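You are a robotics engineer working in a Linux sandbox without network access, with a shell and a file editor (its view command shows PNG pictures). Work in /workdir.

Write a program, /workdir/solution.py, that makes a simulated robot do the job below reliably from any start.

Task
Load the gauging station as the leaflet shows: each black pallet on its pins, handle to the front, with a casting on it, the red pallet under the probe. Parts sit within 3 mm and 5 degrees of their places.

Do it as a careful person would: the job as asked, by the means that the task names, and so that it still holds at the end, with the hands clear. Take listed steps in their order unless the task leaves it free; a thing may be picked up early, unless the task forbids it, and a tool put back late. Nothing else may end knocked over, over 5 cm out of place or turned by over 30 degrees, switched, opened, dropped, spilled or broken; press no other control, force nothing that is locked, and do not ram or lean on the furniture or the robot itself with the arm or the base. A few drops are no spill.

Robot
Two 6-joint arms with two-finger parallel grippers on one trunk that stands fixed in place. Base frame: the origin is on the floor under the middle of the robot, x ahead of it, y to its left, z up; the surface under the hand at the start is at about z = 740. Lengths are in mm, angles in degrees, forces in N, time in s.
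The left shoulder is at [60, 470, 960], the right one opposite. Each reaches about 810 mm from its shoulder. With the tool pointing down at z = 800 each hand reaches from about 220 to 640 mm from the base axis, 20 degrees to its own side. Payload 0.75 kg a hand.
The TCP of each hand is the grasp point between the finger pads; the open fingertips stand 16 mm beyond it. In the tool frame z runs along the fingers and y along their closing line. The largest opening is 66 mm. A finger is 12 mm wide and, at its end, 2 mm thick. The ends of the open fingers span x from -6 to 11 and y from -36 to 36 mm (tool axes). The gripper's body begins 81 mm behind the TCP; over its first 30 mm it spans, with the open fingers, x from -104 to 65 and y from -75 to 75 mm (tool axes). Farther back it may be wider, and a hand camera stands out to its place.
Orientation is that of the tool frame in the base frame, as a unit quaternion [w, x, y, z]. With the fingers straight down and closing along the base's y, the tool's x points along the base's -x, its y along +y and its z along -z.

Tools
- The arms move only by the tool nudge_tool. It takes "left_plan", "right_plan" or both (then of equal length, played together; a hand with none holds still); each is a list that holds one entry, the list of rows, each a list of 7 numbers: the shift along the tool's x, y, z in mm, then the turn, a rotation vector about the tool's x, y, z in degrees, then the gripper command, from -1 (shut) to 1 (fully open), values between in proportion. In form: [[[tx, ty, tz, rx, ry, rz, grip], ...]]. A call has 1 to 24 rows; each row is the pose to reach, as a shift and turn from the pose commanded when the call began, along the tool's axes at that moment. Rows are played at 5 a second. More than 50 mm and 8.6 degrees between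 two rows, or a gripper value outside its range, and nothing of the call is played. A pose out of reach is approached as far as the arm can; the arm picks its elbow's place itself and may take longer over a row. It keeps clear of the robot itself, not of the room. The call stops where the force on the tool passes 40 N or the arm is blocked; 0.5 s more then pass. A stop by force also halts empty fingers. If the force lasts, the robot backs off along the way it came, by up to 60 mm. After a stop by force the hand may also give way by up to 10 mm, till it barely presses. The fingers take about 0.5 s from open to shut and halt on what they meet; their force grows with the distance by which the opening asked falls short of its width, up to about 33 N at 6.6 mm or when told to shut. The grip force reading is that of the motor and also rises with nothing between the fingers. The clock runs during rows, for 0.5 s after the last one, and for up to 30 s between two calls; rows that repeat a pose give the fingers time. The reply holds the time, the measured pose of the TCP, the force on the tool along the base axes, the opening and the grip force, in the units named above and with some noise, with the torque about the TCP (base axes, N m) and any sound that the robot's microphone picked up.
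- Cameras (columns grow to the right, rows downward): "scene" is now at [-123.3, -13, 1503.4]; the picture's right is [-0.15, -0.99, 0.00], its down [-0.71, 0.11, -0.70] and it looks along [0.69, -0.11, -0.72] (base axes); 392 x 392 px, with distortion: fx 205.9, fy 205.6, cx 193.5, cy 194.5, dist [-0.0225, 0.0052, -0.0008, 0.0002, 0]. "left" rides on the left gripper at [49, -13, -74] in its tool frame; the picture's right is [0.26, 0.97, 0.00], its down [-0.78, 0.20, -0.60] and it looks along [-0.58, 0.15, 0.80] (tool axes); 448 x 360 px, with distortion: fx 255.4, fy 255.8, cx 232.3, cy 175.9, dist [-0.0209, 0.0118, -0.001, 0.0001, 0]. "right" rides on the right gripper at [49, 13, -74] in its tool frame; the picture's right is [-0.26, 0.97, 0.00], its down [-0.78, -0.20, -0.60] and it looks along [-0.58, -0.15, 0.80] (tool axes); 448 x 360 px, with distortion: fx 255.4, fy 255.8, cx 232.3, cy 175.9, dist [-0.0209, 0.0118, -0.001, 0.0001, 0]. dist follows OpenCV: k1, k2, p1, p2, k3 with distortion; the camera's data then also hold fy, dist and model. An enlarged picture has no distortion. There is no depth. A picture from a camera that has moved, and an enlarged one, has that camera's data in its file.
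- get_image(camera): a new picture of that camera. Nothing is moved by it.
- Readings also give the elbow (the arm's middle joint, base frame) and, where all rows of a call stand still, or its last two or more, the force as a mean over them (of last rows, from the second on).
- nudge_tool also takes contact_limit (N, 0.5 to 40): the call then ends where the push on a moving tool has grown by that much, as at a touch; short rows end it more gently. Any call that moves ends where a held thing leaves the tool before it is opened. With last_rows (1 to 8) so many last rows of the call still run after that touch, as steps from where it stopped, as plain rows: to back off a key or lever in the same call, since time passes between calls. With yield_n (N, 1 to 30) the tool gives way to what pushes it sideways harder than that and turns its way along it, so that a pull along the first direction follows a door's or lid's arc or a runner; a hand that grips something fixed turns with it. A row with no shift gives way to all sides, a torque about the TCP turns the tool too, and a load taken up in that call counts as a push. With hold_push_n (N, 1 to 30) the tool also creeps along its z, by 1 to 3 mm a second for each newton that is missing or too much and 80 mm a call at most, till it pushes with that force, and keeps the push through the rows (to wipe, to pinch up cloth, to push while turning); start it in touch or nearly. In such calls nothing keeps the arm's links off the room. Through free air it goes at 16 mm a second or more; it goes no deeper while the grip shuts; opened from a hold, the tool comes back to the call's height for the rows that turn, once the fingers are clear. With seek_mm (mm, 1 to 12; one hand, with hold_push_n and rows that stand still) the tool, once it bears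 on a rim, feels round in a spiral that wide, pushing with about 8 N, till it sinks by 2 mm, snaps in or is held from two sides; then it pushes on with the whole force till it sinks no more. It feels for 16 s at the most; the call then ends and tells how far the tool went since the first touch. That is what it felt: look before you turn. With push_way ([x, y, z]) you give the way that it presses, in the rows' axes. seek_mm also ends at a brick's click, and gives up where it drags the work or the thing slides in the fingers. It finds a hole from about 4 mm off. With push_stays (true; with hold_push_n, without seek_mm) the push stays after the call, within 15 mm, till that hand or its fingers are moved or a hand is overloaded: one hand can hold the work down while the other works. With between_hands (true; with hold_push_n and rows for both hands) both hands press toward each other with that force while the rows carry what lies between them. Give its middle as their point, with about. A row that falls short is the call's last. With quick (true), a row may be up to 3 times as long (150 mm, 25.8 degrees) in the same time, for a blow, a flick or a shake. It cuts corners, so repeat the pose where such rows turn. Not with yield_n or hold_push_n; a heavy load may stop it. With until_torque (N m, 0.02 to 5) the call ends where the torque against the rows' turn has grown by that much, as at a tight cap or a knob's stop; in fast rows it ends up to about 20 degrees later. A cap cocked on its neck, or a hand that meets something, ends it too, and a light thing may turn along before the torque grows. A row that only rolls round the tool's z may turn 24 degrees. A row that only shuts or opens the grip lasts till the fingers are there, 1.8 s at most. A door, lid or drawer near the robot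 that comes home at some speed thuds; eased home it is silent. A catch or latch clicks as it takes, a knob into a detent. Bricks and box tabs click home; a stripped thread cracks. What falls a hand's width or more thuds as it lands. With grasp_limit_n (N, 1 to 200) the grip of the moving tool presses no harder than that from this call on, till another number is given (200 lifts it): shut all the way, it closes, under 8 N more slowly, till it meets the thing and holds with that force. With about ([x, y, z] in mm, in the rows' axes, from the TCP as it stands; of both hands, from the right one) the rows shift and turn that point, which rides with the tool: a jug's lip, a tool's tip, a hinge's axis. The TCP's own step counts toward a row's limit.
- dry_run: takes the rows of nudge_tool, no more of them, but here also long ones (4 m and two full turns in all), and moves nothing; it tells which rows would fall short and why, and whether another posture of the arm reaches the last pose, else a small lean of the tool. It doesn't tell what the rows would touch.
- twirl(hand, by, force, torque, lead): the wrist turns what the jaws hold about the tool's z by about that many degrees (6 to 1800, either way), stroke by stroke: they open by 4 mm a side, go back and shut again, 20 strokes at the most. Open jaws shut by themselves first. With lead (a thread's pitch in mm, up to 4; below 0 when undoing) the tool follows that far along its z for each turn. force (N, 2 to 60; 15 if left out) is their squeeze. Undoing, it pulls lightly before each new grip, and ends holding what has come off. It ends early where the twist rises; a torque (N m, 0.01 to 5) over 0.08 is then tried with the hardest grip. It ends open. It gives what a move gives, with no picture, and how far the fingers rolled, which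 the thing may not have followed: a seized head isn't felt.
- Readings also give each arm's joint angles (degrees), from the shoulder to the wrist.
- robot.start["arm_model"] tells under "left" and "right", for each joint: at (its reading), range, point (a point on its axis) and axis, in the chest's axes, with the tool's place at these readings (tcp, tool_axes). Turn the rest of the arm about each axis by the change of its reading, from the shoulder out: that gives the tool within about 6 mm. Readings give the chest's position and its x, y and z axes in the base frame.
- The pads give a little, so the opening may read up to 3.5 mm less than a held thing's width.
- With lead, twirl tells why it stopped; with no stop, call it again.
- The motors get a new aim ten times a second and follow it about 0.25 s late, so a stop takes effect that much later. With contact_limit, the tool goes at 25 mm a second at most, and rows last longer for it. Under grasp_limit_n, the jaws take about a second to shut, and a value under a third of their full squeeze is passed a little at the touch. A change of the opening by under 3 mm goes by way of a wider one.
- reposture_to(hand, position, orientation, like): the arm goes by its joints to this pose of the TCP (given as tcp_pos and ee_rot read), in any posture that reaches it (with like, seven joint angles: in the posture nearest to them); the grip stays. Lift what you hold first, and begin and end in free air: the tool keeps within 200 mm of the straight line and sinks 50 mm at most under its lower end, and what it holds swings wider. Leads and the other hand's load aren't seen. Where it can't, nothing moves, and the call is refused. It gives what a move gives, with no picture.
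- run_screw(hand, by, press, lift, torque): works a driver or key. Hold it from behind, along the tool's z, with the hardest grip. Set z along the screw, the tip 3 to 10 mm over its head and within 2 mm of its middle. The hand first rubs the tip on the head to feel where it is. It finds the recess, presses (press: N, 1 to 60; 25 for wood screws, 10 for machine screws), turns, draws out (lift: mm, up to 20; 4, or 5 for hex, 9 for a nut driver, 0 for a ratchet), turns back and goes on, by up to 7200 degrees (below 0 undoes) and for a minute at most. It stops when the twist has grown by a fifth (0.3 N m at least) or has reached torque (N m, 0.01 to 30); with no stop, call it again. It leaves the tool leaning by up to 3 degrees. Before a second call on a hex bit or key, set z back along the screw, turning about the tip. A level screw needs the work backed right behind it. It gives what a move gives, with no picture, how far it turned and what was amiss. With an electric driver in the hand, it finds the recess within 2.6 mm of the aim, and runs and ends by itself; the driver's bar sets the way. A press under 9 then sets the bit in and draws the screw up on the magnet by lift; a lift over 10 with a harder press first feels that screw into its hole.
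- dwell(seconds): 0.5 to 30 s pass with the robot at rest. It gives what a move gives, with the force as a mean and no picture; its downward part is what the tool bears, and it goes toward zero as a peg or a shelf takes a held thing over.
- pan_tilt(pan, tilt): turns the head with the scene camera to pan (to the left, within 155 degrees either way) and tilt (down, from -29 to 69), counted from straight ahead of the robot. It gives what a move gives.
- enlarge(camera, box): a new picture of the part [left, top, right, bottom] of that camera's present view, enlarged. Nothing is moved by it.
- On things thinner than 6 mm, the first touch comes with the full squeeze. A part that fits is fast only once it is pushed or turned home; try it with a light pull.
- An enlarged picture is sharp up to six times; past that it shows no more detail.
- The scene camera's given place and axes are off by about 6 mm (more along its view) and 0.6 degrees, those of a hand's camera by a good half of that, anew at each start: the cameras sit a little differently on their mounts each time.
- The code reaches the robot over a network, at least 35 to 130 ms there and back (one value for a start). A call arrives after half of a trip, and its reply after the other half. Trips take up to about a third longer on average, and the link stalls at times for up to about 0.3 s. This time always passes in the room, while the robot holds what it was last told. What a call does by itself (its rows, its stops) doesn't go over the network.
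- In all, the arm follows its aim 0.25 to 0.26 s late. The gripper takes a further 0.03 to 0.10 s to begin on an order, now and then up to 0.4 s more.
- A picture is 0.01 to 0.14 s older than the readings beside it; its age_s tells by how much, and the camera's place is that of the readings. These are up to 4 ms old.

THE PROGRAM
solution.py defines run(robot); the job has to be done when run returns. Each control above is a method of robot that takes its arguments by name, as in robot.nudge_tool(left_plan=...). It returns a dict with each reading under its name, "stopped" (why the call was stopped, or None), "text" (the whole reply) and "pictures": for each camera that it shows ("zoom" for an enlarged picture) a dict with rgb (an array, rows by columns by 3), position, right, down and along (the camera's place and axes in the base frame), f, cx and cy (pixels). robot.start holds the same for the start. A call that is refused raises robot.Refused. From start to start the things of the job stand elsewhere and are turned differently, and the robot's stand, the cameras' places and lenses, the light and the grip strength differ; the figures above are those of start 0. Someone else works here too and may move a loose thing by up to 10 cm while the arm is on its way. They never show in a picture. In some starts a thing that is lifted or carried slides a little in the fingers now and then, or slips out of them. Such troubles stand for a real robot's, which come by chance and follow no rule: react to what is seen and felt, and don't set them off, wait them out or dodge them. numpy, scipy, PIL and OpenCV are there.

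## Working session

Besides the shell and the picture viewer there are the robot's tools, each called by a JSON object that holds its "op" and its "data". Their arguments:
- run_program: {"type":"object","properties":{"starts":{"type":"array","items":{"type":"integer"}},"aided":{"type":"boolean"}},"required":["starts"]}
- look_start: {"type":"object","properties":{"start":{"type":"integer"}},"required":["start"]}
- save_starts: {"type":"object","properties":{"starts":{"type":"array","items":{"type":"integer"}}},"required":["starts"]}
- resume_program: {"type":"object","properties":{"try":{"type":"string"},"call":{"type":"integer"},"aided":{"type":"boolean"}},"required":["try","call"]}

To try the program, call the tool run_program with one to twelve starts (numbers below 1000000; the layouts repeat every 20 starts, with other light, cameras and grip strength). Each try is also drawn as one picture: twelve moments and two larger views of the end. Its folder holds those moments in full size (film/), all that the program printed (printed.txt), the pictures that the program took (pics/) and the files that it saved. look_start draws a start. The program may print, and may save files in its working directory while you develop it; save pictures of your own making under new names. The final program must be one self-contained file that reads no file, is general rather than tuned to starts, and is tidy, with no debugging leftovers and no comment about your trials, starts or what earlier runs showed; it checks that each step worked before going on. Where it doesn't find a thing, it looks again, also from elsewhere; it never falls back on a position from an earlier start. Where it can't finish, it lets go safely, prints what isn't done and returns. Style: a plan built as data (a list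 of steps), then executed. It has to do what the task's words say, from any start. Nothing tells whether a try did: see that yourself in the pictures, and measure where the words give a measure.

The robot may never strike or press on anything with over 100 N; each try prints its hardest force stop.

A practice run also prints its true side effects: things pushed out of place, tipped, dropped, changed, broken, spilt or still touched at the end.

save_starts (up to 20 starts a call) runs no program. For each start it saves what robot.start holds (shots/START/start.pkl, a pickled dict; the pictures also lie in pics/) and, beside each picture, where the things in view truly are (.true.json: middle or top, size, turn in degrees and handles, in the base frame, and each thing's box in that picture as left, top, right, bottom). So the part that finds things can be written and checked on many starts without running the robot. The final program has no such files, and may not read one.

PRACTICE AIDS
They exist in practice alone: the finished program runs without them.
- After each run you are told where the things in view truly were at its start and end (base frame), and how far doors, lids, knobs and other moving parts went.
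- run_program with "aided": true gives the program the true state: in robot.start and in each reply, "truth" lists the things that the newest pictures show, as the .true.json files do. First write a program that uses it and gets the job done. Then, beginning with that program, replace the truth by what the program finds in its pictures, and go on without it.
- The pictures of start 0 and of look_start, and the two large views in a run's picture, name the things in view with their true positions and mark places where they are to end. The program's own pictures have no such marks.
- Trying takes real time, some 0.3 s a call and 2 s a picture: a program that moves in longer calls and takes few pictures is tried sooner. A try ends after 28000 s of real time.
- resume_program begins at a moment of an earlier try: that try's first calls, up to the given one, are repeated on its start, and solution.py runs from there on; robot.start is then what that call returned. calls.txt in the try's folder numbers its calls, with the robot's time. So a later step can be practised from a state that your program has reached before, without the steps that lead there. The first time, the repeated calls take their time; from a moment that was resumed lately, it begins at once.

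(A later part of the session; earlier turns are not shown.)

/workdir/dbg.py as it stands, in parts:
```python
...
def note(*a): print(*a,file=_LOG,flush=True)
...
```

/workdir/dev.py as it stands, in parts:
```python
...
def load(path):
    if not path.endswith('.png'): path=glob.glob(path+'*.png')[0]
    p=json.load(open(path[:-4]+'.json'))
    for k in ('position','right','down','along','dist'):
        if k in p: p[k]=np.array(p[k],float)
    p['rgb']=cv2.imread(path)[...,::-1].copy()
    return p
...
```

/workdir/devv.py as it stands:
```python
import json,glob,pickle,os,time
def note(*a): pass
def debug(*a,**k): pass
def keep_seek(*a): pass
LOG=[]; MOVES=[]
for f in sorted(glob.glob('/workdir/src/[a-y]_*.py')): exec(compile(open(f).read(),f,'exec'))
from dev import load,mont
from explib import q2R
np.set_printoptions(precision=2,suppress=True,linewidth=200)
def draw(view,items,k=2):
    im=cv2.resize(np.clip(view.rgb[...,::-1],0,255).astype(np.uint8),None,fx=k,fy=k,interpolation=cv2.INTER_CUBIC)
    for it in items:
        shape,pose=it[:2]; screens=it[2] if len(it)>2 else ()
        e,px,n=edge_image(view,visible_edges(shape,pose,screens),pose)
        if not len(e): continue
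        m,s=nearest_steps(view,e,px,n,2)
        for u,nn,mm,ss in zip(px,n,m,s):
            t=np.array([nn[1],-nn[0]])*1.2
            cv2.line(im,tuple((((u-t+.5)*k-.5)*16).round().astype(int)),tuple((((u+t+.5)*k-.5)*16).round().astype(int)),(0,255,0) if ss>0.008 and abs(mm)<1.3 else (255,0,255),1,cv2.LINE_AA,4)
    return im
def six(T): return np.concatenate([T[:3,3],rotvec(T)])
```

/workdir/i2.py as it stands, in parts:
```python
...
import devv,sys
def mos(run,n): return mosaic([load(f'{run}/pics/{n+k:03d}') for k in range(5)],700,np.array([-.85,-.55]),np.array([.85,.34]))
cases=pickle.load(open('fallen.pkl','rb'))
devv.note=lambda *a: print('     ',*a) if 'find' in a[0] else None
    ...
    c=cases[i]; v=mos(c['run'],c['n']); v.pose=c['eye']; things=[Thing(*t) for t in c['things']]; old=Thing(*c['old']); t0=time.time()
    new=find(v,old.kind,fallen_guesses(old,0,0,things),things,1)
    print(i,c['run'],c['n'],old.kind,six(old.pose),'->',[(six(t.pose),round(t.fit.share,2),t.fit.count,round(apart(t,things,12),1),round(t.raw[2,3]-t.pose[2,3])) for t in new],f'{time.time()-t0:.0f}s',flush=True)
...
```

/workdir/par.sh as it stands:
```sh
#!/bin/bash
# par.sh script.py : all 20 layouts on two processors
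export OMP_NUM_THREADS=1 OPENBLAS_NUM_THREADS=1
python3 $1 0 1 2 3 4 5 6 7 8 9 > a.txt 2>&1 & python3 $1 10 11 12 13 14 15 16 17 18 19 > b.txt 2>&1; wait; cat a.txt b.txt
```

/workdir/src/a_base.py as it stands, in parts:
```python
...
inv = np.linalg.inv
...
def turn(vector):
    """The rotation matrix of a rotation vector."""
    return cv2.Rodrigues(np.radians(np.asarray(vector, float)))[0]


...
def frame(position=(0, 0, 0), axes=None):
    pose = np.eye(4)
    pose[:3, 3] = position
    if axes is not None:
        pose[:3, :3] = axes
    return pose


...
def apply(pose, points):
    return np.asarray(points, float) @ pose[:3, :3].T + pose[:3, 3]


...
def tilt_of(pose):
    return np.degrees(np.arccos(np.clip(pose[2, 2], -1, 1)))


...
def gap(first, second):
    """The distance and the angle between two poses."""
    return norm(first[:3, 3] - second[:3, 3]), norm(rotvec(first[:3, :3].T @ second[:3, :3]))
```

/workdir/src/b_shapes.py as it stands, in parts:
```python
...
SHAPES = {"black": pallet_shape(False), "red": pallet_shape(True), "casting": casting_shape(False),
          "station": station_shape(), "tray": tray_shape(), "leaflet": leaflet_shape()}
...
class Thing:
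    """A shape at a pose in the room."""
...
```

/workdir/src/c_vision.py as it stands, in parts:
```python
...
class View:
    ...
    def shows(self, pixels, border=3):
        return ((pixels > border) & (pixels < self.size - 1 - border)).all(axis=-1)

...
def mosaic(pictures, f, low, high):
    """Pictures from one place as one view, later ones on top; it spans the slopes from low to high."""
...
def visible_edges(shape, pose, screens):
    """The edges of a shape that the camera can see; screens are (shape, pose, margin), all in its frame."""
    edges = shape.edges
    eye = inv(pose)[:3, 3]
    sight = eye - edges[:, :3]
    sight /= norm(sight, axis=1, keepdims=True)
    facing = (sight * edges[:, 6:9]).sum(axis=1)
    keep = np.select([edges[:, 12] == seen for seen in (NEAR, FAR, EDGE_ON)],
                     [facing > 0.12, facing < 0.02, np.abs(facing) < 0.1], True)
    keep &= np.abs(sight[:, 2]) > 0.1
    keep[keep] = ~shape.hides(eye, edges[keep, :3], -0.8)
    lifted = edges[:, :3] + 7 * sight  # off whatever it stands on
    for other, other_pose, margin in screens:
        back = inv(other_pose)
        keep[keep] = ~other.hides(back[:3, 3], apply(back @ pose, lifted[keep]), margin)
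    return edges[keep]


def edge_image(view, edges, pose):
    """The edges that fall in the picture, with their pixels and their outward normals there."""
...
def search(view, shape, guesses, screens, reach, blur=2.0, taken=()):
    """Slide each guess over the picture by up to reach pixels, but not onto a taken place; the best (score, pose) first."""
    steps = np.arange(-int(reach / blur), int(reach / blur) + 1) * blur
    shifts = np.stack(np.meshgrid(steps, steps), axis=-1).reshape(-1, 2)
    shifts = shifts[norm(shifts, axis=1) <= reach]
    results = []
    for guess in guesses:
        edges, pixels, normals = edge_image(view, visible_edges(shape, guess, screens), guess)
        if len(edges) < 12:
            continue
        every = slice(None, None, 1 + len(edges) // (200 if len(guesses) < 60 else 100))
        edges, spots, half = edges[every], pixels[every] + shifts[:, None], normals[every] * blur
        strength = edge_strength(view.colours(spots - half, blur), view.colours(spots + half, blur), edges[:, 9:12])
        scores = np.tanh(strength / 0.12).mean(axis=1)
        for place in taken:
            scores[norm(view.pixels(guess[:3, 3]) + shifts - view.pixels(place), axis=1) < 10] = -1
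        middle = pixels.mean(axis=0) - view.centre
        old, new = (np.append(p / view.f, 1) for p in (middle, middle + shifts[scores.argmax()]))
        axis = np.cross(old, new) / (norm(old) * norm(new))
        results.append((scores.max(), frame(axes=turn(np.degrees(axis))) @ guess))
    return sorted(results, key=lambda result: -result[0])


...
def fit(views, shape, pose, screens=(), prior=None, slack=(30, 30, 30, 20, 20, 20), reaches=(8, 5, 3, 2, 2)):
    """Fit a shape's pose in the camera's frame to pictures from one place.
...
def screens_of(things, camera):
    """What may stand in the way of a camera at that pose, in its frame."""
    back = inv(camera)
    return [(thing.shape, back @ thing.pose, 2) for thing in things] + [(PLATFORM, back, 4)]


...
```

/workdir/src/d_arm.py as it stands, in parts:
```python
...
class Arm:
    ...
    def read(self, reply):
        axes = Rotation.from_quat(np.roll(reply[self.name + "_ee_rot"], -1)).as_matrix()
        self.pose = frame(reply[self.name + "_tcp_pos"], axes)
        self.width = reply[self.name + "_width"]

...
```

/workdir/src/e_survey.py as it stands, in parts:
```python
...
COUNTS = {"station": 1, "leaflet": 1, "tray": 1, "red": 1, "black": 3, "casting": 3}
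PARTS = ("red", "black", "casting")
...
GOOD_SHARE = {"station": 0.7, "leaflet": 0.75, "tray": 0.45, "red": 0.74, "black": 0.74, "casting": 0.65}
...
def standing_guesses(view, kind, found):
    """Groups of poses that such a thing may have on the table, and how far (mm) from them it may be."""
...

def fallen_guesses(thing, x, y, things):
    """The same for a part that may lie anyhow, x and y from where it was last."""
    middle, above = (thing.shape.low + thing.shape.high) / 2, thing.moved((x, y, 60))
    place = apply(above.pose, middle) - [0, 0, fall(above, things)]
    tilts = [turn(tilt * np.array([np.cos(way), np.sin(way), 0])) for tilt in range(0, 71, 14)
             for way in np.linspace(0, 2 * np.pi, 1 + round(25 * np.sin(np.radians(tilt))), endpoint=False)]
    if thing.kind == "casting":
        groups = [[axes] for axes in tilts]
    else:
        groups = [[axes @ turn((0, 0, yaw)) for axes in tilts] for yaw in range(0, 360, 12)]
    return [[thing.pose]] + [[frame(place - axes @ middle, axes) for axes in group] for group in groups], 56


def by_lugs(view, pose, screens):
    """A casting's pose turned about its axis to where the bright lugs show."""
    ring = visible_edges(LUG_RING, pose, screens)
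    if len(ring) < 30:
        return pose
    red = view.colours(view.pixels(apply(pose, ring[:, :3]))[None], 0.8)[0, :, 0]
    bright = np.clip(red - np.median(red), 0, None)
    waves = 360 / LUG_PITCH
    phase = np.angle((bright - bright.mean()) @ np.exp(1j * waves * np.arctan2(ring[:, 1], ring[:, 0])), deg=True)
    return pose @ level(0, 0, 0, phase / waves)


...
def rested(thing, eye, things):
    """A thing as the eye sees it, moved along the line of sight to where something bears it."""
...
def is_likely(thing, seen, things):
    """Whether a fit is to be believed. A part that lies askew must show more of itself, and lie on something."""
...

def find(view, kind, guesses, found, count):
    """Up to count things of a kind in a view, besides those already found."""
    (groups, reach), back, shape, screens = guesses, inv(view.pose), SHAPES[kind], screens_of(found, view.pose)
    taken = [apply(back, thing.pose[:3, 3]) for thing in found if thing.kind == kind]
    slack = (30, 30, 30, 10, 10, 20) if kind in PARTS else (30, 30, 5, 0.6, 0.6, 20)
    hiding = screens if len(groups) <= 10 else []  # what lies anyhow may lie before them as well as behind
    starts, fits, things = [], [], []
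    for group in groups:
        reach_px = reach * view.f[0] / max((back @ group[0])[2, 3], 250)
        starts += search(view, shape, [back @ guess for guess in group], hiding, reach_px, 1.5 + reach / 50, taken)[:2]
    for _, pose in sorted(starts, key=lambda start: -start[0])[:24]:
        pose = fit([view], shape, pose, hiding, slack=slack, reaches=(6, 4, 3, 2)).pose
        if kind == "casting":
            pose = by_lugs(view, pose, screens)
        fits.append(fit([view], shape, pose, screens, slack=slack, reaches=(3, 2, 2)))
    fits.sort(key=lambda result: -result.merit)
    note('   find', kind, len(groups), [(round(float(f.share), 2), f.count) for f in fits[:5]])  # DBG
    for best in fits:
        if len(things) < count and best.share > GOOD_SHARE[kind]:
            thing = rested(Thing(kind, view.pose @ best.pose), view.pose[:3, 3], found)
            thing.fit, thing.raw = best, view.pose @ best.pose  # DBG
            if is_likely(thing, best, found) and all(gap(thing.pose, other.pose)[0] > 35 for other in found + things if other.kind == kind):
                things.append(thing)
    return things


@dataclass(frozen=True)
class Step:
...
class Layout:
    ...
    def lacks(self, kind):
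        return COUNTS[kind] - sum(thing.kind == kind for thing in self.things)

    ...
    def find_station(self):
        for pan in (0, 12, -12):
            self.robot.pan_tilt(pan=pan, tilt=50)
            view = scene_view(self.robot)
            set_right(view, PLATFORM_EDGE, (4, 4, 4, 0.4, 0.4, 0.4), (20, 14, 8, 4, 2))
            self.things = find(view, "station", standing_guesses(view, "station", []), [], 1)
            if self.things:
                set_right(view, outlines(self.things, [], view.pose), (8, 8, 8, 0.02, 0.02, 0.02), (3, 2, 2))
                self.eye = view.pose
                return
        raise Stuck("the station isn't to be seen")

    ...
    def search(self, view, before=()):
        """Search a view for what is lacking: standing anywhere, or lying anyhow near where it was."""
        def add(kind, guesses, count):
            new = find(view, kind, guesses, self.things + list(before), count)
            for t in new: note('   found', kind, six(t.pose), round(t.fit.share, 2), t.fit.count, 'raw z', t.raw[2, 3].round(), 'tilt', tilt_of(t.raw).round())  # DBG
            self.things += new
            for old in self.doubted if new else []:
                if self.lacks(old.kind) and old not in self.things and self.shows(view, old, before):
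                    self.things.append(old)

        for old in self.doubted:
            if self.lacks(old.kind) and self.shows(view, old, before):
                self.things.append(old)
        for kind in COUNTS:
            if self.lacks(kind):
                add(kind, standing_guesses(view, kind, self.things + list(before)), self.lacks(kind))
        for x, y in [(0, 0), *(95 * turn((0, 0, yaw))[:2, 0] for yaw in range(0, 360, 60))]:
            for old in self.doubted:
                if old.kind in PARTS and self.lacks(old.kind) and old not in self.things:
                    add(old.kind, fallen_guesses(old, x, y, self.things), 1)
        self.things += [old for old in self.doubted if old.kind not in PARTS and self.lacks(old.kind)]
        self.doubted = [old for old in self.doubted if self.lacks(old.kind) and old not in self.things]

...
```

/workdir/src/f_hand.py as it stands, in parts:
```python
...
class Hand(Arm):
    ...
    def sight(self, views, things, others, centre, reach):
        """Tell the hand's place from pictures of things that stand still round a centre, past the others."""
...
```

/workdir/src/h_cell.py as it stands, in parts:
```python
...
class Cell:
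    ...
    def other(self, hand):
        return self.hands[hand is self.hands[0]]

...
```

View /workdir/view/m.png

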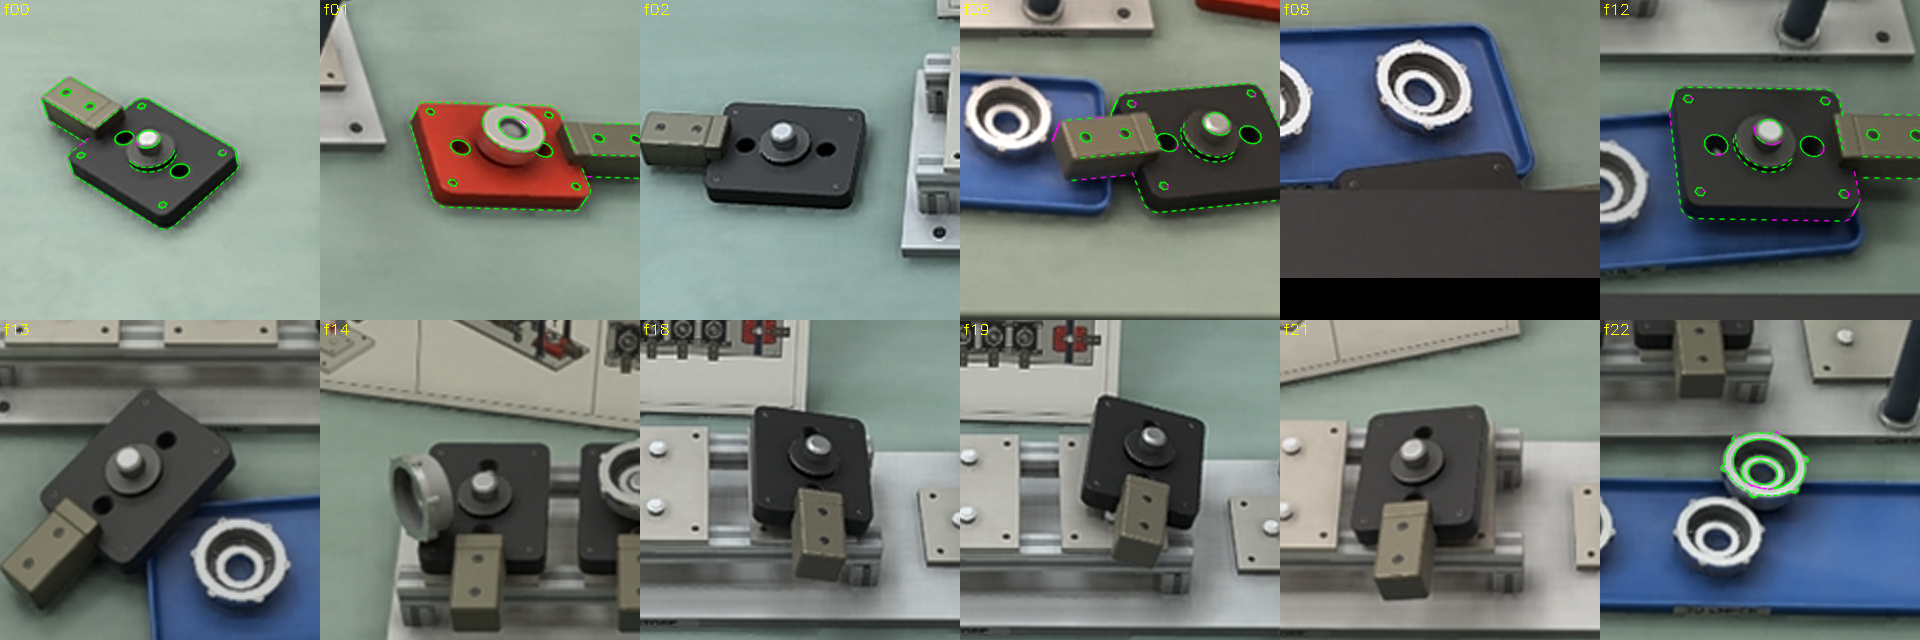

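```bash
cd /workdir && cat > i3.py <<'EOF'
from devv import *
import devv,sys
def mos(run,n): return mosaic([load(f'{run}/pics/{n+k:03d}') for k in range(5)],700,np.array([-.85,-.55]),np.array([.85,.34]))
cases=pickle.load(open('fallen.pkl','rb'))
for i in map(int,sys.argv[1:]):
    c=cases[i]; v=mos(c['run'],c['n']); v.pose=c['eye']; things=[Thing(*t) for t in c['things']]; old=Thing(*c['old']); back=inv(v.pose)
    groups,reach=fallen_guesses(old,0,0,things); R=[]
    for g in groups:
        R+=search(v,old.shape,[back@x for x in g],[],reach*700/(back@g[0])[2,3],1.5+reach/50)
    R=[(s,p,len(edge_image(v,visible_edges(old.shape,p,[]),p)[0])) for s,p in R]
    print(i,six(old.pose))
    for key in (lambda r:-r[0], lambda r:-r[0]*r[2]**.5):
        print('--')
        for s,p,n in sorted(R,key=key)[:8]:
            f=fit([v],old.shape,p,[],slack=(30,30,30,10,10,20),reaches=(6,4,3,2,2))
            print('  ',round(s,2),n,six(v.pose@p),'->',round(f.share,2),f.count,six(v.pose@f.pose))
EOF
export OMP_NUM_THREADS=1 OPENBLAS_NUM_THREADS=1; python3 i3.py 2 13 > a.txt 2>&1 & python3 i3.py 19 21 > b.txt 2>&1; wait; cat a.txt b.txt
```

```text
2 [514.36 171.93 741.31   0.59  -1.34 -90.51]
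--
   0.93 13 [491.07 222.59 717.86  19.81  54.42  22.74] -> 0.44 25 [487.35 215.89 719.3   13.49  58.71  26.2 ]
   0.91 13 [493.97 234.77 722.93 -26.26  49.73  24.91] -> 0.0 0 [495.57 233.71 717.07 -31.49  47.83  27.53]
   0.9 12 [517.27 176.   726.55 -22.5   52.72  32.08] -> 0.0 0 [522.64 173.44 729.44 -23.16  48.12  31.36]
   0.88 16 [460.18 241.44 721.38  49.03  41.58  77.09] -> 0.0 0 [460.87 245.36 724.86  48.91  40.03  73.68]
   0.86 18 [514.02 170.44 732.72 -45.34  34.55 -21.93] -> 0.0 0 [514.71 174.46 733.06 -45.07  30.76 -26.05]
   0.85 16 [498.65 195.82 716.5  -32.05  47.19  12.13] -> 0.0 0 [505.53 190.32 720.4  -30.53  43.99   9.49]
   0.85 17 [506.92 190.34 723.33 -16.8   55.62  43.75] -> 0.0 0 [499.55 201.53 719.66 -12.92  55.04  47.49]
   0.83 43 [508.67 163.44 780.48  94.94  10.5  138.03] -> 0.51 25 [519.25 161.88 770.83  90.67   0.08 143.87]
--
   0.6 291 [514.64 217.81 738.81 -28.69 -36.47  91.37] -> 0.33 86 [549.38 233.03 699.46 -23.65 -43.95  97.13]
   0.72 194 [513.48 178.96 742.23   0.83  -1.09 -90.24] -> 0.95 184 [513.41 180.37 740.85  -0.27   0.02 -93.68]
   0.58 291 [507.62 220.49 733.74 -33.06 -34.37 102.8 ] -> 0.48 119 [500.82 216.56 738.21 -33.05 -33.44 109.95]
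   0.72 191 [510.84 179.23 742.03   0.23   0.26 -95.73] -> 0.95 184 [513.41 180.37 740.86  -0.27   0.02 -93.66]
   0.69 194 [515.8  184.08 736.84  11.61  10.51 -83.26] -> 0.95 184 [513.47 180.39 740.77  -0.23   0.05 -93.65]
   0.6 256 [522.32 177.75 740.03  35.94 -27.76 -79.88] -> 0.53 156 [554.09 186.54 701.32  41.83 -28.25 -78.28]
   0.67 196 [514.78 178.33 743.22   9.34 -12.61 -95.25] -> 0.95 184 [513.41 180.37 740.85  -0.26  -0.   -93.68]
   0.55 281 [529.75 179.54 739.76  40.76 -18.05 -68.6 ] -> 0.51 113 [579.14 193.55 674.96  37.04 -27.49 -77.45]
13 [332.77  27.9  756.23  -0.09  -0.4  -35.86]
--
   0.73 46 [ 324.86   -4.2   809.51  -91.71   -6.84 -134.4 ] -> 0.69 31 [ 317.81   -7.17  819.57  -94.15    7.54 -136.17]
   0.73 24 [291.86  95.38 742.35  42.58  58.53  12.05] -> 0.57 8 [290.76  93.44 741.19  46.37  57.39   8.29]
   0.72 68 [340.58  69.15 791.36  48.63  53.59  73.8 ] -> 0.6 35 [338.26  70.68 791.21  53.94  56.41  74.98]
   0.72 38 [309.46  90.83 767.86  73.02   8.45  41.97] -> 0.0 0 [302.09  96.56 777.28  83.48   5.92  55.43]
   0.72 63 [338.48  72.28 796.15  55.47  49.4   84.25] -> 0.52 31 [325.92  73.81 808.57  60.45  54.85  89.07]
   0.72 15 [281.08  -8.96 746.85 -69.46  28.13 -41.07] -> 0.33 20 [281.19 -14.52 745.03 -74.83  35.31 -35.65]
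   0.71 31 [289.08  69.21 736.25  35.45  62.42   0.27] -> 0.5 31 [291.97  71.28 726.1   35.19  68.2    3.49]
   0.7 32 [320.85  96.85 807.93  69.67 -53.45 113.96] -> 0.57 37 [328.89  99.3  796.93  70.17 -47.24 108.47]
--
   0.61 273 [330.27  41.25 761.66  12.56 -24.94 -35.04] -> 0.43 101 [331.5   42.09 755.2   16.56 -15.7  -31.39]
   0.62 199 [327.74  40.24 761.    -8.33 -10.39 -47.17] -> 0.91 174 [330.81  40.2  754.24 -11.64  -5.07 -42.94]
   0.58 184 [322.14  33.84 761.43 -27.66  -4.46 -46.37] -> 0.91 174 [330.74  40.17 754.37 -11.7   -5.08 -42.96]
   0.5 244 [ 296.22    4.26  742.25   26.39  -15.84 -106.1 ] -> 0.24 66 [ 292.95    9.63  750.21   36.65   -8.72 -107.5 ]
   0.53 206 [329.66  42.58 760.22   3.78 -13.47 -47.23] -> 0.91 173 [330.78  40.19 754.31 -11.61  -5.08 -42.95]
   0.47 267 [329.9   44.   761.79  15.76 -23.8  -46.66] -> 0.84 166 [331.11  40.26 753.7  -11.78  -5.25 -43.13]
   0.47 259 [363.74  73.34 786.46  -8.6  -30.08  47.06] -> 0.36 101 [363.16  70.55 786.66 -12.13 -24.09  43.29]
   0.47 249 [304.53  76.21 751.39 -26.07 -20.87 117.51] -> 0.38 84 [295.45  76.47 770.54 -24.77 -18.74 115.91]
19 [562.9  -68.52 808.84   9.4   -2.72  -0.32]
--
   0.93 12 [ 476.71  -55.13  796.63  -67.14  -10.12 -165.61] -> 0.33 54 [474.35 -60.96 799.    62.43   1.85 167.6 ]
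   0.86 24 [529.26 -82.4  788.55 -12.28  55.78  21.49] -> 0.3 19 [546.09 -84.65 770.35  -6.46  55.65  17.52]
   0.82 44 [540.63 -71.09 866.14  88.22  19.18 131.55] -> 0.5 22 [539.97 -64.6  870.5   81.8   31.4  129.16]
   0.77 45 [ 540.28  -82.96  867.74  -85.92   51.05 -149.7 ] -> 0.34 17 [541.27 -88.6  868.92  81.35 -40.74 153.88]
   0.76 49 [ 537.91  -82.47  865.1   -95.      9.68 -141.16] -> 0.63 34 [ 522.04  -79.17  869.34 -109.79   22.65 -130.05]
   0.76 42 [538.16 -72.35 865.38  94.04 -15.19 140.82] -> 0.65 20 [541.75 -77.16 870.    89.68 -17.31 137.89]
   0.76 43 [538.84 -81.09 866.01  90.05  -4.82 131.27] -> 0.42 20 [549.65 -86.05 869.98  75.97 -11.99 135.76]
   0.76 39 [561.51 -92.59 824.73 -35.14  58.65  -1.  ] -> 0.49 17 [588.34 -90.31 795.9  -25.8   59.42  -4.23]
--
   0.55 275 [541.32 -77.3  802.47  -3.09 -39.84 -11.54] -> 0.4 83 [577.47 -83.68 770.   -13.56 -48.98 -17.71]
   0.51 277 [566.82 -82.69 828.18  -7.89 -41.34  -0.26] -> 0.47 114 [596.56 -87.12 799.77  -0.22 -39.69  -3.32]
   0.49 283 [569.17 -77.75 829.8  -12.22 -40.57  11.2 ] -> 0.36 90 [562.33 -72.19 839.73  -4.84 -38.4   15.59]
   0.53 228 [541.74 -75.38 801.33  11.4  -38.34 -11.8 ] -> 0.46 108 [537.76 -77.3  800.09  -1.44 -31.53 -12.15]
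   0.47 288 [541.69 -94.86 804.36 -17.12 -36.89  22.19] -> 0.42 91 [527.42 -89.76 825.97 -13.97 -54.08  23.1 ]
   0.48 258 [536.04 -88.23 801.96 -63.98  12.42 167.44] -> 0.47 102 [ 509.08  -83.39  825.56   49.87   -9.03 -171.58]
   0.52 216 [540.05 -76.91 809.49  -2.31 -53.93 -11.12] -> 0.47 88 [548.36 -81.21 805.26  -6.85 -63.34 -14.98]
   0.48 256 [539.49 -79.73 803.91 -61.5    5.03 156.89] -> 0.29 66 [554.19 -81.44 789.29 -60.93  16.44 150.09]
21 [457.12  19.03 801.94  -0.05  -0.24  -0.18]
--
   0.86 12 [392.31   6.7  759.8   13.54  57.53   9.45] -> 0.0 0 [393.31  -1.76 759.71  10.83  56.85   3.72]
   0.82 30 [ 407.41  -16.    825.22  -43.62  -84.28 -130.31] -> 0.32 52 [ 421.41  -14.48  808.07  -36.16  -85.35 -140.51]
   0.81 52 [ 415.43   35.14  839.67  -91.67   -4.31 -129.54] -> 0.5 21 [ 443.07   36.83  812.18  -94.55    4.4  -134.86]
   0.81 33 [ 399.07  -10.41  818.8   -55.88  -66.29 -111.05] -> 0.0 0 [ 395.34  -17.64  835.82  -51.33  -78.12 -116.21]
   0.8 16 [413.36  37.81 776.68 -13.28  55.82  -9.21] -> 0.0 0 [416.85  32.88 778.94 -11.87  51.73 -14.88]
   0.79 16 [393.22   8.02 761.46   3.89  59.33  21.  ] -> 0.0 0 [390.8    7.15 764.24   2.06  56.13  20.29]
   0.79 43 [437.19  19.31 856.29  88.2   18.92 131.53] -> 0.69 34 [449.98  20.97 847.95  88.95  17.67 128.26]
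   0.79 34 [449.42 -19.44 799.82 -56.75  45.7   40.02] -> 0.0 0 [458.28 -21.11 792.15 -56.38  44.74  34.64]
--
   0.52 221 [436.95  32.96 802.06  -0.91 -40.4   23.01] -> 0.52 99 [418.94  38.37 825.18   1.39 -44.51  26.32]
   0.45 288 [ 445.1   -24.82  803.37   43.25  -23.02 -102.9 ] -> 0.44 121 [ 417.17  -30.15  843.68   37.61  -27.84 -100.91]
   0.52 215 [ 439.26   36.37  804.15   50.22  -23.46 -134.97] -> 0.39 75 [ 434.55   34.68  804.91   45.6   -38.18 -139.8 ]
   0.51 220 [435.63  31.56 800.41   3.52 -39.86  11.58] -> 0.37 78 [430.18  24.13 807.73 -18.42 -28.25   4.21]
   0.47 249 [ 441.51   26.13  801.61   59.03   -1.16 -145.89] -> 0.36 72 [ 421.14   24.72  834.97   87.15   -3.86 -129.58]
   0.47 243 [440.02  63.55 804.82  -8.97 -39.08  12.49] -> 0.35 73 [442.44  61.61 800.41 -20.87 -39.83   9.38]
   0.46 256 [427.57  87.25 793.68 -28.76 -31.59  69.99] -> 0.43 83 [416.16  86.63 806.67 -34.68 -29.7   68.15]
   0.46 251 [464.6   -6.61 820.59  28.33 -34.63 -57.2 ] -> 0.31 60 [474.14  -3.57 795.54  20.65 -19.53 -56.94]
```

```bash
cd /workdir && cat > i3.py <<'EOF'
from devv import *
import devv,sys
def mos(run,n): return mosaic([load(f'{run}/pics/{n+k:03d}') for k in range(5)],700,np.array([-.85,-.55]),np.array([.85,.34]))
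cases=pickle.load(open('fallen.pkl','rb'))
for i in map(int,sys.argv[1:]):
    c=cases[i]; v=mos(c['run'],c['n']); v.pose=c['eye']; things=[Thing(*t) for t in c['things']]; old=Thing(*c['old']); back=inv(v.pose)
    groups,reach=fallen_guesses(old,0,0,things); R=[]; t0=time.time()
    for g in groups:
        R+=search(v,old.shape,[back@x for x in g],[],reach*700/(back@g[0])[2,3],1.5+reach/50)
    t1=time.time()
    n=np.array([len(edge_image(v,visible_edges(old.shape,p,[]),p)[0]) for s,p in R]); s=np.array([r[0] for r in R])
    F=[fit([v],old.shape,p,[],slack=(30,30,30,10,10,20),reaches=(6,4,3,2,2)) for _,p in R]
    b=max(F,key=lambda f:f.merit); ok=np.array([f.share>b.share-.06 and max(gap(f.pose,b.pose))<8 for f in F])
    print(i,six(old.pose),f'{t1-t0:.0f}s {time.time()-t1:.0f}s',round(b.share,2),b.count,six(v.pose@b.pose),'ok',ok.sum(),'of',len(R))
    for name,key in (('s',s),('s*sqrt n',s*n**.5),('cap',s*np.minimum(n,150)**.5),('cap1',s*np.minimum(n,120))):
        print('   ',name,np.flatnonzero(ok[np.argsort(-key)])[:10])
    print('    scores',s[ok].round(2)[:12],n[ok][:12])
EOF
export OMP_NUM_THREADS=1 OPENBLAS_NUM_THREADS=1; python3 i3.py 2 13 18 14 > a.txt 2>&1 & python3 i3.py 19 21 12 5 > b.txt 2>&1; wait; cat a.txt b.txt
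```

```text
2 [514.36 171.93 741.31   0.59  -1.34 -90.51] 28s 36s 0.96 185 [513.55 180.42 740.69  -0.19   0.04 -93.62] ok 27 of 2386
    s [33 34 43 53 55 79 81 90 91 98]
    s*sqrt n [ 1  3  4  6  8 11 12 13 14 15]
    cap [ 0  1  2  3  4  5  6  7  8 11]
    cap1 [ 0  1  2  3  4  5  6  7  8 11]
    scores [0.72 0.53 0.51 0.48 0.46 0.42 0.4  0.36 0.72 0.67 0.61 0.61] [194 183 196 185 195 180 197 184 191 196 187 190]
13 [332.77  27.9  756.23  -0.09  -0.4  -35.86] 39s 36s 0.91 174 [330.81  40.2  754.24 -11.64  -5.07 -42.94] ok 17 of 2375
    s [ 27  47  74  75  81  83  96 112 131 139]
    s*sqrt n [ 1  2  4 11 12 13 19 35 37 39]
    cap [ 0  2  3  4  5  6 10 20 30 35]
    cap1 [ 0  2  3  4  5  6 10 19 28 33]
    scores [0.46 0.45 0.62 0.58 0.53 0.52 0.52 0.48 0.42 0.4  0.53 0.5 ] [192 186 199 184 206 193 194 187 189 204 185 195]
18 [560.21 -62.78 803.28  -0.12   0.12   1.42] 27s 30s 0.88 151 [563.41 -67.11 804.01  10.3   -0.22  -0.22] ok 11 of 2356
    s [ 141  226  247  266  316  390  430  443  658 1565]
    s*sqrt n [  22   52   88   90  129  177  207  287  310 1301]
    cap [   3   19   28   39   67  115  148  158  359 1351]
    cap1 [   3   18   26   35   61  107  137  147  330 1210]
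    scores [0.48 0.53 0.47 0.46 0.43 0.41 0.41 0.4  0.37 0.3  0.29] [156 177 186 157 192 179 178 164 191 159 185]
14 [459.79  92.18 835.72   0.06  -0.02   0.16] 1s 1s 0.74 26 [396.4   49.03 848.9  -21.59  65.09  -3.57] ok 1 of 79
    s [2]
    s*sqrt n [2]
    cap [2]
    cap1 [55]
    scores [0.56] [35]
19 [562.9  -68.52 808.84   9.4   -2.72  -0.32] 28s 35s 0.9 140 [579.71 -83.62 804.04  11.73   1.    -7.67] ok 16 of 2342
    s [250 261 276 305 317 336 357 381 392 394]
    s*sqrt n [ 39  58  59  72  76  91  99 124 152 169]
    cap [12 14 18 32 37 45 61 78 88 90]
    cap1 [12 14 18 32 38 45 58 73 79 80]
    scores [0.44 0.46 0.46 0.42 0.41 0.41 0.36 0.47 0.44 0.43 0.41 0.41] [173 177 165 159 186 179 163 156 169 152 172 186]
21 [457.12  19.03 801.94  -0.05  -0.24  -0.18] 35s 37s 0.95 173 [450.65  29.56 808.4  -12.86   0.17  -4.54] ok 16 of 2367
    s [166 171 205 219 266 280 291 319 336 351]
    s*sqrt n [ 21  25  42  46  64  71  83  92 121 176]
    cap [  3   4  13  20  43  49  57  80  97 110]
    cap1 [  3   4  12  20  42  47  54  73  88 101]
    scores [0.46 0.49 0.45 0.42 0.39 0.34 0.33 0.29 0.49 0.42 0.41 0.4 ] [182 186 182 174 174 168 167 175 186 182 168 192]
12 [ 292.98 -211.    764.39    0.34    0.03   88.76] 37s 26s 0.84 165 [ 296.76 -211.11  760.66   -0.23    0.1    88.93] ok 15 of 2337
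    s [ 15  35  43  62  67  68  80  96  97 101]
    s*sqrt n [ 0  3  5  9 10 11 12 19 20 21]
    cap [ 0  1  2  4  6  7  9 12 13 14]
    cap1 [ 0  1  2  4  6  7  9 12 13 14]
    scores [0.65 0.49 0.38 0.59 0.57 0.5  0.48 0.47 0.3  0.53 0.52 0.52] [196 188 179 202 192 193 233 178 180 193 196 196]
5 [ 368.78 -190.38  763.83    1.11   -0.61  -16.07] 28s 24s 0.88 166 [ 387.41 -246.49  745.83    3.74    4.39  -79.89] ok 13 of 2300
    s [ 11  14  15  19  32  66  69  75  84 155]
    s*sqrt n [ 0  1  2  5  8 14 15 25 26 68]
    cap [ 0  1  2  3  4  5  7  9 10 47]
    cap1 [ 0  1  2  3  4  5  7  9 10 47]
    scores [0.44 0.4  0.39 0.62 0.62 0.57 0.52 0.51 0.5  0.49 0.63 0.6 ] [184 197 208 192 191 184 197 177 183 211 177 177]
```

```bash
cd /workdir && for d in runs/0[34]*_start* runs/050*; do [ -f $d/printed.txt ] && grep -H "slipped\|left the tool" $d/printed.txt | grep -v "arm was stopped" | sed 's/printed.txt//' | cut -c1-140; done | awk '{print $1,$(NF-7),$(NF-6)}' | sort | uniq -c | tail -50; grep -c "^move casting" runs/04[6-9]*/dbg.txt runs/050*/dbg.txt | tr '\n' ' '
```

```text
      1 runs/049_start200/:For black pallet
      1 runs/049_start200/:For red pallet
      1 runs/049_start202/:For black pallet
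      2 runs/049_start203/:For black pallet
      1 runs/049_start206/:For black pallet
      1 runs/049_start217/:For black pallet
      4 runs/050_start201/:For black pallet
      1 runs/050_start205/:For black pallet
      2 runs/050_start207/:For black pallet
      1 runs/050_start207/:For red pallet
      1 runs/050_start207/:For the casting
      4 runs/050_start208/:For black pallet
      2 runs/050_start211/:For black pallet
      1 runs/050_start214/:For red pallet
      1 runs/050_start214/:For the casting
runs/046_start101/dbg.txt:3 runs/046_start104/dbg.txt:7 runs/046_start105/dbg.txt:3 runs/046_start109/dbg.txt:0 runs/046_start112/dbg.txt:5 runs/046_start113/dbg.txt:3 runs/047_start104/dbg.txt:0 runs/047_start109/dbg.txt:0 runs/047_start112/dbg.txt:0 runs/048_start104/dbg.txt:6 runs/048_start109/dbg.txt:3 runs/048_start112/dbg.txt:4 runs/049_start200/dbg.txt:3 runs/049_start202/dbg.txt:3 runs/049_start203/dbg.txt:3 runs/049_start206/dbg.txt:4 runs/049_start210/dbg.txt:3 runs/049_start217/dbg.txt:7 runs/050_start201/dbg.txt:0 runs/050_start205/dbg.txt:3 runs/050_start207/dbg.txt:6 runs/050_start208/dbg.txt:0 runs/050_start211/dbg.txt:0 runs/050_start214/dbg.txt:6 
```

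```bash
cd /workdir && python3 - <<'EOF'
p='src/c_vision.py'; s=open(p).read()
s=s.replace("""    keep &= np.abs(sight[:, 2]) > 0.1
""","""    keep &= (np.abs(sight[:, 2]) > 0.1) & (np.abs((sight * edges[:, 3:6]).sum(axis=1)) < 0.97)
""")
s=s.replace("""        every = slice(None, None, 1 + len(edges) // (200 if len(guesses) < 60 else 100))
""","""        weight = min(len(edges), 120)  # a few edges match anywhere
        every = slice(None, None, 1 + len(edges) // (200 if len(guesses) < 60 else 100))
""")
s=s.replace("results.append((scores.max(), frame","results.append((weight * scores.max(), frame")
open(p,'w').write(s)
p='src/e_survey.py'; s=open(p).read()
s=s.replace("""def fallen_guesses(thing, x, y, things):
    \"\"\"The same for a part that may lie anyhow, x and y from where it was last.\"\"\"""","""def fallen_guesses(thing, x, y, things):
    \"\"\"Poses of a part that lies anyhow, x and y from where it was last.\"\"\"""")
old=s[s.index("    if thing.kind == \"casting\":\n        groups = [[axes]"):s.index('def by_lugs')]
s=s.replace(old,'''    yaws = [0] if thing.kind == "casting" else range(0, 360, 15)
    return [frame(place - axes @ middle, axes) for axes in (tilt @ turn((0, 0, yaw)) for tilt in tilts for yaw in yaws)]


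''')
old=s[s.index('def find(view'):s.index('@dataclass(frozen=True)')]
new='''def slid(view, kind, guesses, reach, screens, found, count):
    """The best few guesses, each slid by up to reach mm to where it suits the view; in the camera's frame."""
    back = inv(view.pose)
    taken = [apply(back, thing.pose[:3, 3]) for thing in found if thing.kind == kind]
    reach_px = reach * view.f[0] / max((back @ guesses[0])[2, 3], 250)
    return search(view, SHAPES[kind], [back @ guess for guess in guesses], screens, reach_px, 1.5 + reach / 50, taken)[:count]


def find_standing(view, kind, found):
    """Fits of things of a kind that stand on the table."""
    (groups, reach), screens = standing_guesses(view, kind, found), screens_of(found, view.pose)
    slack = (30, 30, 30, 10, 10, 20) if kind in PARTS else (30, 30, 5, 0.6, 0.6, 20)
    return [fit([view], SHAPES[kind], pose, screens, slack=slack, reaches=(6, 4, 3, 2, 2))
            for group in groups for _, pose in slid(view, kind, group, reach, screens, found, 2)]


def find_fallen(view, thing, x, y, found):
    """Fits of a part that has fallen. It may lie before the other things as well as behind, so they hide nothing."""
    return [fit([view], thing.shape, pose, slack=(30, 30, 30, 10, 10, 20), reaches=(6, 4, 3, 2, 2))
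            for _, pose in slid(view, thing.kind, fallen_guesses(thing, x, y, found), 56, [], found, 250)]


def believed(view, kind, fits, found):
    """The things that such fits show, besides those already found; the best first."""
    screens, things = screens_of(found, view.pose), []
    fits = [fit([view], SHAPES[kind], by_lugs(view, seen.pose, screens) if kind == "casting" else seen.pose, screens,
                slack=(3, 3, 3, 1, 1, 3), reaches=(2, 2)) for seen in sorted(fits, key=lambda seen: -seen.merit)[:40]]
    fits.sort(key=lambda seen: -seen.merit)
    note('   find', kind, [(round(float(f.share), 2), f.count) for f in fits[:5]])  # DBG
    for seen in fits:
        thing = Thing(kind, view.pose @ seen.pose)
        if seen.share > GOOD_SHARE[kind] and all(gap(thing.pose, other.pose)[0] > 35 for other in things):
            thing = rested(thing, view.pose[:3, 3], found)
            thing.fit, thing.raw = seen, view.pose @ seen.pose  # DBG
            if is_likely(thing, seen, found) and all(gap(thing.pose, other.pose)[0] > 35 for other in found if other.kind == kind):
                things.append(thing)
    return things


'''
s=s.replace(old,new)
s=s.replace("""self.things = find(view, "station", standing_guesses(view, "station", []), [], 1)""","""self.things = believed(view, "station", find_standing(view, "station", []), [])[:1]""")
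old=s[s.index('        def add(kind, guesses, count):'):s.index("        self.things += [old for old in self.doubted if old.kind not in PARTS")]
new='''        def add(kind, fits, count):
            new = believed(view, kind, fits, self.things + list(before))[:count]
            for t in new: note('   found', kind, six(t.pose), round(t.fit.share, 2), t.fit.count, 'raw z', t.raw[2, 3].round(), 'tilt', tilt_of(t.raw).round())  # DBG
            self.things += new
            if new:
                restore()

        def restore():
            for old in self.doubted:
                if self.lacks(old.kind) and old not in self.things and self.shows(view, old, before):
                    self.things.append(old)

        keep_search(self, view, before)  # DBG
        restore()
        for kind in COUNTS:
            if self.lacks(kind):
                add(kind, find_standing(view, kind, self.things + list(before)), self.lacks(kind))
        for x, y in [(0, 0), *(95 * turn((0, 0, yaw))[:2, 0] for yaw in range(0, 360, 60))]:
            for old in self.doubted:
                if old.kind in PARTS and self.lacks(old.kind) and old not in self.things:
                    add(old.kind, find_fallen(view, old, x, y, self.things), 1)
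'''
s=s.replace(old,new)
open(p,'w').write(s)
EOF
cat >> dbg.py <<'EOF'
_K=[0]
def keep_search(layout,view,before):
    if any(t.kind in PARTS for t in layout.doubted):
        _K[0]+=1; v=dict(view.__dict__,blurs={},rgb=np.clip(view.rgb,0,255).astype(np.uint8))
        pickle.dump(dict(view=v,things=[(t.kind,t.pose) for t in layout.things],doubted=[(t.kind,t.pose) for t in layout.doubted],before=[(t.pose) for t in before]),open(f'search{_K[0]:02d}.pkl','wb')); note('search kept',_K[0])
EOF
sed -i 's/^def keep_seek(\*a): pass/def keep_seek(*a): pass\ndef keep_search(*a): pass/' devv.py
sed -i 's/new=find(v,old.kind,fallen_guesses(old,0,0,things),things,1)/new=believed(v,old.kind,find_fallen(v,old,0,0,things),things)[:1]/' i2.py
export OMP_NUM_THREADS=1 OPENBLAS_NUM_THREADS=1; python3 i2.py 5 8 12 13 14 22 > a.txt 2>&1 & python3 i2.py 18 19 21 0 1 2 > b.txt 2>&1; wait; cat a.txt b.txt | sed 's/np.float64//g'; ./par.sh g6.py
```

```text
         find black [(0.87, 165), (0.87, 165), (0.87, 165), (0.87, 165), (0.87, 164)]
5 runs/049_start206 73 black [ 368.78 -190.38  763.83    1.11   -0.61  -16.07] -> [(array([ 385.52, -245.56,  748.64,    3.78,    4.35,  -79.89]), (0.87), 165, (-0.3), -3)] 31s
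         find black [(0.58, 46), (0.49, 62), (0.49, 55), (0.58, 31), (0.44, 70)]
8 runs/050_start201 76 black [ 226.47 -281.05  765.3    -0.26   -0.35   85.16] -> [] 45s
         find black [(0.84, 165), (0.84, 165), (0.84, 164), (0.84, 164), (0.84, 164)]
12 runs/050_start207 46 black [ 292.98 -211.    764.39    0.34    0.03   88.76] -> [(array([ 294.78, -210.12,  764.11,   -0.21,    0.11,   88.93]), (0.84), 165, (0.0), -3)] 35s
         find black [(0.91, 174), (0.91, 174), (0.91, 174), (0.91, 174), (0.91, 174)]
13 runs/050_start207 124 black [332.77  27.9  756.23  -0.09  -0.4  -35.86] -> [(array([330.79,  40.19, 754.26, -11.65,  -5.07, -42.94]), (0.91), 174, (0.1), 0)] 35s
         find casting [(0.69, 22), (0.67, 22), (0.49, 53), (0.64, 21), (0.44, 55)]
14 runs/050_start207 358 casting [459.79  92.18 835.72   0.06  -0.02   0.16] -> [] 3s
         find casting [(0.93, 121), (0.92, 121), (0.92, 121), (0.92, 121), (0.92, 121)]
22 runs/050_start214 220 casting [ 436.13 -167.94  753.67   -0.29   -0.82  158.19] -> [(array([ 442.83, -169.62,  744.  ,    0.  ,    0.  ,  -21.56]), (0.93), 121, (-1.5), 0)] 3s
         find black [(0.88, 149), (0.87, 148), (0.87, 148), (0.86, 147), (0.86, 147)]
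18 runs/050_start208 97 black [560.21 -62.78 803.28  -0.12   0.12   1.42] -> [(array([560.56, -66.86, 806.9 ,  10.2 ,  -0.22,  -0.17]), (0.88), 149, (-0.2), -3)] 26s
         find black [(0.88, 146), (0.88, 146), (0.88, 146), (0.88, 146), (0.88, 146)]
19 runs/050_start208 131 black [562.9  -68.52 808.84   9.4   -2.72  -0.32] -> [(array([578.61, -83.5 , 805.15,  11.73,   0.98,  -7.67]), (0.88), 146, (0.1), -1)] 40s
         find black [(0.95, 173), (0.95, 173), (0.94, 171), (0.94, 172), (0.94, 172)]
21 runs/050_start211 83 black [457.12  19.03 801.94  -0.05  -0.24  -0.18] -> [(array([450.67,  29.55, 808.39, -12.88,   0.16,  -4.54]), (0.95), 173, (0.0), 0)] 30s
         find black [(0.97, 178), (0.97, 178), (0.97, 178), (0.97, 178), (0.97, 178)]
0 runs/049_start200 164 black [ 567.24  250.93  741.58    1.65   -2.26 -124.29] -> [(array([ 560.93,  254.44,  740.  ,   -0.  ,   -0.  , -124.94]), (0.97), 178, (0.0), 0)] 26s
         find red [(0.99, 183), (0.99, 183), (0.99, 183), (0.99, 183), (0.99, 183)]
1 runs/049_start200 413 red [ 465.47 -440.28  740.42   -0.12   -0.13   80.39] -> [(array([ 465.  , -448.7 ,  740.  ,    0.  ,    0.  ,   88.62]), (0.99), 183, (0.0), -6)] 27s
         find black [(0.96, 185), (0.95, 184), (0.95, 184), (0.95, 184), (0.95, 184)]
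2 runs/049_start202 153 black [514.36 171.93 741.31   0.59  -1.34 -90.51] -> [(array([514.2 , 180.69, 740.  ,  -0.  ,  -0.  , -93.54]), (0.96), 185, (0.0), -2)] 27s
0: 18s eye [-124.   -0. 1496.] s[100] l[100] t[60] r[100 0,1,0 z-2 t0] b[95 1,1,-0 z3 t1] b[96 -1,0,-0 z0 t0] b[88 0,-0,-0 z0 t1] c[99 0,1,-0 z-2 t1] c[98 1,1,-0 z-4 t1] c[95 1,1,-0 z-1 t0] 
1: 19s eye [-126.    0. 1500.] s[98] l[98] t[95] r[99 1,-4,0 z-1 t0] b[96 1,-4,-0 z-1 t0] b[91 1,-4,0 z0 t0] b[92 0,-3,0 z-0 t0] c[100 1,-3,0 z-2 t2] c[100 1,-3,0 z-5 t2] c[100 1,-3,0 z-7 t2] 
2: 20s eye [-118.   -1. 1491.] s[98] l[100] t[98] r[96 4,-13,-1 z-2 t1] b[96 2,-13,-0 z-2 t1] b[93 2,-12,-1 z-2 t1] b[92 3,-13,-1 z3 t1] c[99 4,-11,-1 z-6 t2] c[99 4,-11,0 z-11 t4] c[98 4,-12,0 z-6 t2] 
3: 17s eye [-134.   -2. 1506.] s[99] l[90] t[76] r[95 -2,-8,-0 z-2 t0] b[97 -2,-8,-0 z-3 t0] b[93 -2,-8,0 z-2 t0] b[91 -2,-7,-1 z1 t0] c[100 -1,-7,0 z-7 t3] c[100 -1,-6,0 z-8 t3] c[100 -0,-7,0 z-12 t4] 
4: 26s eye [-127.    0. 1498.] s[99] l[100] t[85] r[95 -1,7,1 z-2 t0] b[94 1,6,0 z-1 t0] b[93 -1,5,0 z1 t1] b[93 -0,6,0 z2 t0] c[100 1,5,0 z-2 t1] c[100 1,5,1 z-3 t1] c[100 0,5,0 z-5 t2] 
5: 32s eye [-133.   -1. 1506.] s[99] l[100] t[82] r[95 -4,5,0 z-4 t0] b[97 -4,5,0 z2 t1] b[96 -3,5,-0 z3 t1] b[91 -3,3,0 z2 t1] c[100 -2,4,-0 z-5 t2] c[100 -2,4,0 z-6 t2] c[99 -2,5,-0 z-3 t2] 
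6: 23s eye [-122.    1. 1492.] s[99] l[100] t[59] r[97 2,5,-0 z-3 t1] b[95 3,5,0 z0 t0] b[93 3,4,0 z-2 t1] b[91 3,5,0 z1 t0] c[98 3,4,0 z-9 t2] c[98 4,4,0 z-10 t3] c[96 4,4,0 z-9 t2] 
7: 21s eye [-120.   -0. 1495.] s[99] l[100] t[100] r[94 3,-15,-1 z1 t0] b[96 1,-14,-0 z-3 t1] b[94 2,-13,-0 z1 t1] b[91 2,-14,-1 z-1 t1] c[100 2,-13,-0 z-5 t2] c[100 3,-13,-0 z-14 t3] c[100 3,-13,0 z-9 t3] 
8: 20s eye [-118.    1. 1489.] s[99] l[100] t[98] r[98 5,16,0 z-9 t0] b[96 6,15,0 z-6 t1] b[95 9,14,0 z4 t1] b[93 7,13,0 z3 t1] c[100 7,12,0 z-8 t2] c[100 7,12,0 z-8 t2] c[96 6,14,-0 z-6 t2] 
9: 18s eye [-134.   -0. 1503.] s[99] l[99] t[77] r[94 -4,3,0 z-6 t1] b[95 -4,1,-0 z1 t1] b[92 -3,-0,0 z2 t1] b[94 -3,2,-0 z4 t1] c[100 -2,-0,-0 z-7 t2] c[100 -2,1,0 z-8 t2] c[100 -2,1,-0 z-7 t2] 
10: 18s eye [-133.   -1. 1504.] s[98] l[99] t[98] r[99 -4,-16,0 z0 t0] b[95 -6,-16,-0 z-1 t0] b[94 -4,-15,-1 z3 t1] b[93 -5,-15,0 z1 t1] c[98 -4,-14,-0 z-3 t1] c[94 -4,-15,-0 z-4 t1] c[93 -4,-14,-0 z-4 t1] 
11: 19s eye [-126.   -1. 1501.] s[98] l[97] t[76] r[97 0,-9,-0 z2 t0] b[92 -1,-8,-0 z-2 t1] b[95 -1,-7,0 z-0 t0] b[89 -0,-8,-0 z3 t1] c[100 0,-7,-1 z-4 t2] c[100 -0,-7,-1 z-10 t2] c[98 -0,-7,-1 z-1 t1] 
12: 20s eye [-113.    1. 1485.] s[99] l[100] t[68] r[99 5,3,0 z-3 t0] b[97 5,2,0 z0 t0] b[93 5,2,-0 z1 t0] b[90 5,2,-0 z-3 t0] c[100 6,2,-0 z-4 t1] c[100 6,2,-0 z-5 t2] c[100 5,2,-0 z-6 t1] 
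13: 18s eye [-129.   -0. 1498.] s[100] l[100] t[76] r[97 1,-1,-1 z-1 t0] b[94 -0,-1,0 z-1 t0] b[92 0,-0,0 z2 t0] b[92 -0,-0,-1 z-0 t0] c[100 1,-0,0 z-2 t1] c[100 0,0,0 z0 t1] c[100 0,0,0 z-3 t1] 
14: 25s eye [-126.   -0. 1495.] s[100] l[98] t[60] r[95 2,-3,-0 z-0 t0] b[97 1,-3,-1 z-2 t0] b[94 2,-2,-0 z1 t0] b[94 1,-3,-0 z-1 t0] c[100 2,-2,-0 z-6 t2] c[98 2,-2,-0 z-5 t2] c[96 2,-2,-0 z-4 t2] 
15: 31s eye [-115.    2. 1484.] s[99] l[100] t[100] r[98 10,-9,0 z1 t0] b[95 8,-10,-0 z-2 t0] b[94 8,-10,-1 z-3 t1] b[92 9,-8,-1 z1 t1] c[99 9,-8,-0 z-4 t2] c[98 8,-8,-0 z-7 t2] c[92 9,-9,-0 z-8 t2] 
16: 23s eye [-127.    0. 1501.] s[99] l[100] t[73] r[97 -2,14,0 z-7 t0] b[96 -1,12,0 z-4 t1] b[93 -0,10,0 z5 t0] b[92 -0,9,0 z1 t0] c[100 1,10,-0 z-5 t2] c[100 0,10,0 z-4 t1] c[100 -0,9,0 z-6 t1] 
17: 21s eye [-125.    0. 1495.] s[100] l[100] t[60] r[95 2,-9,-0 z-3 t1] b[95 1,-9,-0 z-1 t0] b[93 2,-9,-1 z-0 t1] b[93 1,-8,0 z1 t0] c[97 3,-7,0 z-13 t3] c[94 3,-8,0 z-5 t2] c[93 3,-8,0 z-6 t3] 
18: 20s eye [-131.    0. 1498.] s[99] l[100] t[100] r[98 -0,-2,0 z-2 t0] b[95 -1,-3,-0 z1 t0] b[96 -1,-2,0 z1 t0] b[93 -0,-2,-0 z-0 t0] c[100 -0,-2,0 z-5 t1] c[100 -0,-2,-0 z-5 t2] c[100 -0,-2,-0 z-7 t2] 
19: 18s eye [-122.    0. 1496.] s[99] l[100] t[96] r[98 1,7,0 z-3 t0] b[98 0,5,-0 z-2 t0] b[93 1,6,0 z1 t0] b[93 2,7,-1 z0 t0] c[100 2,6,-0 z-6 t2] c[100 2,6,-1 z-6 t2] c[96 2,6,-1 z-3 t2] 
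```

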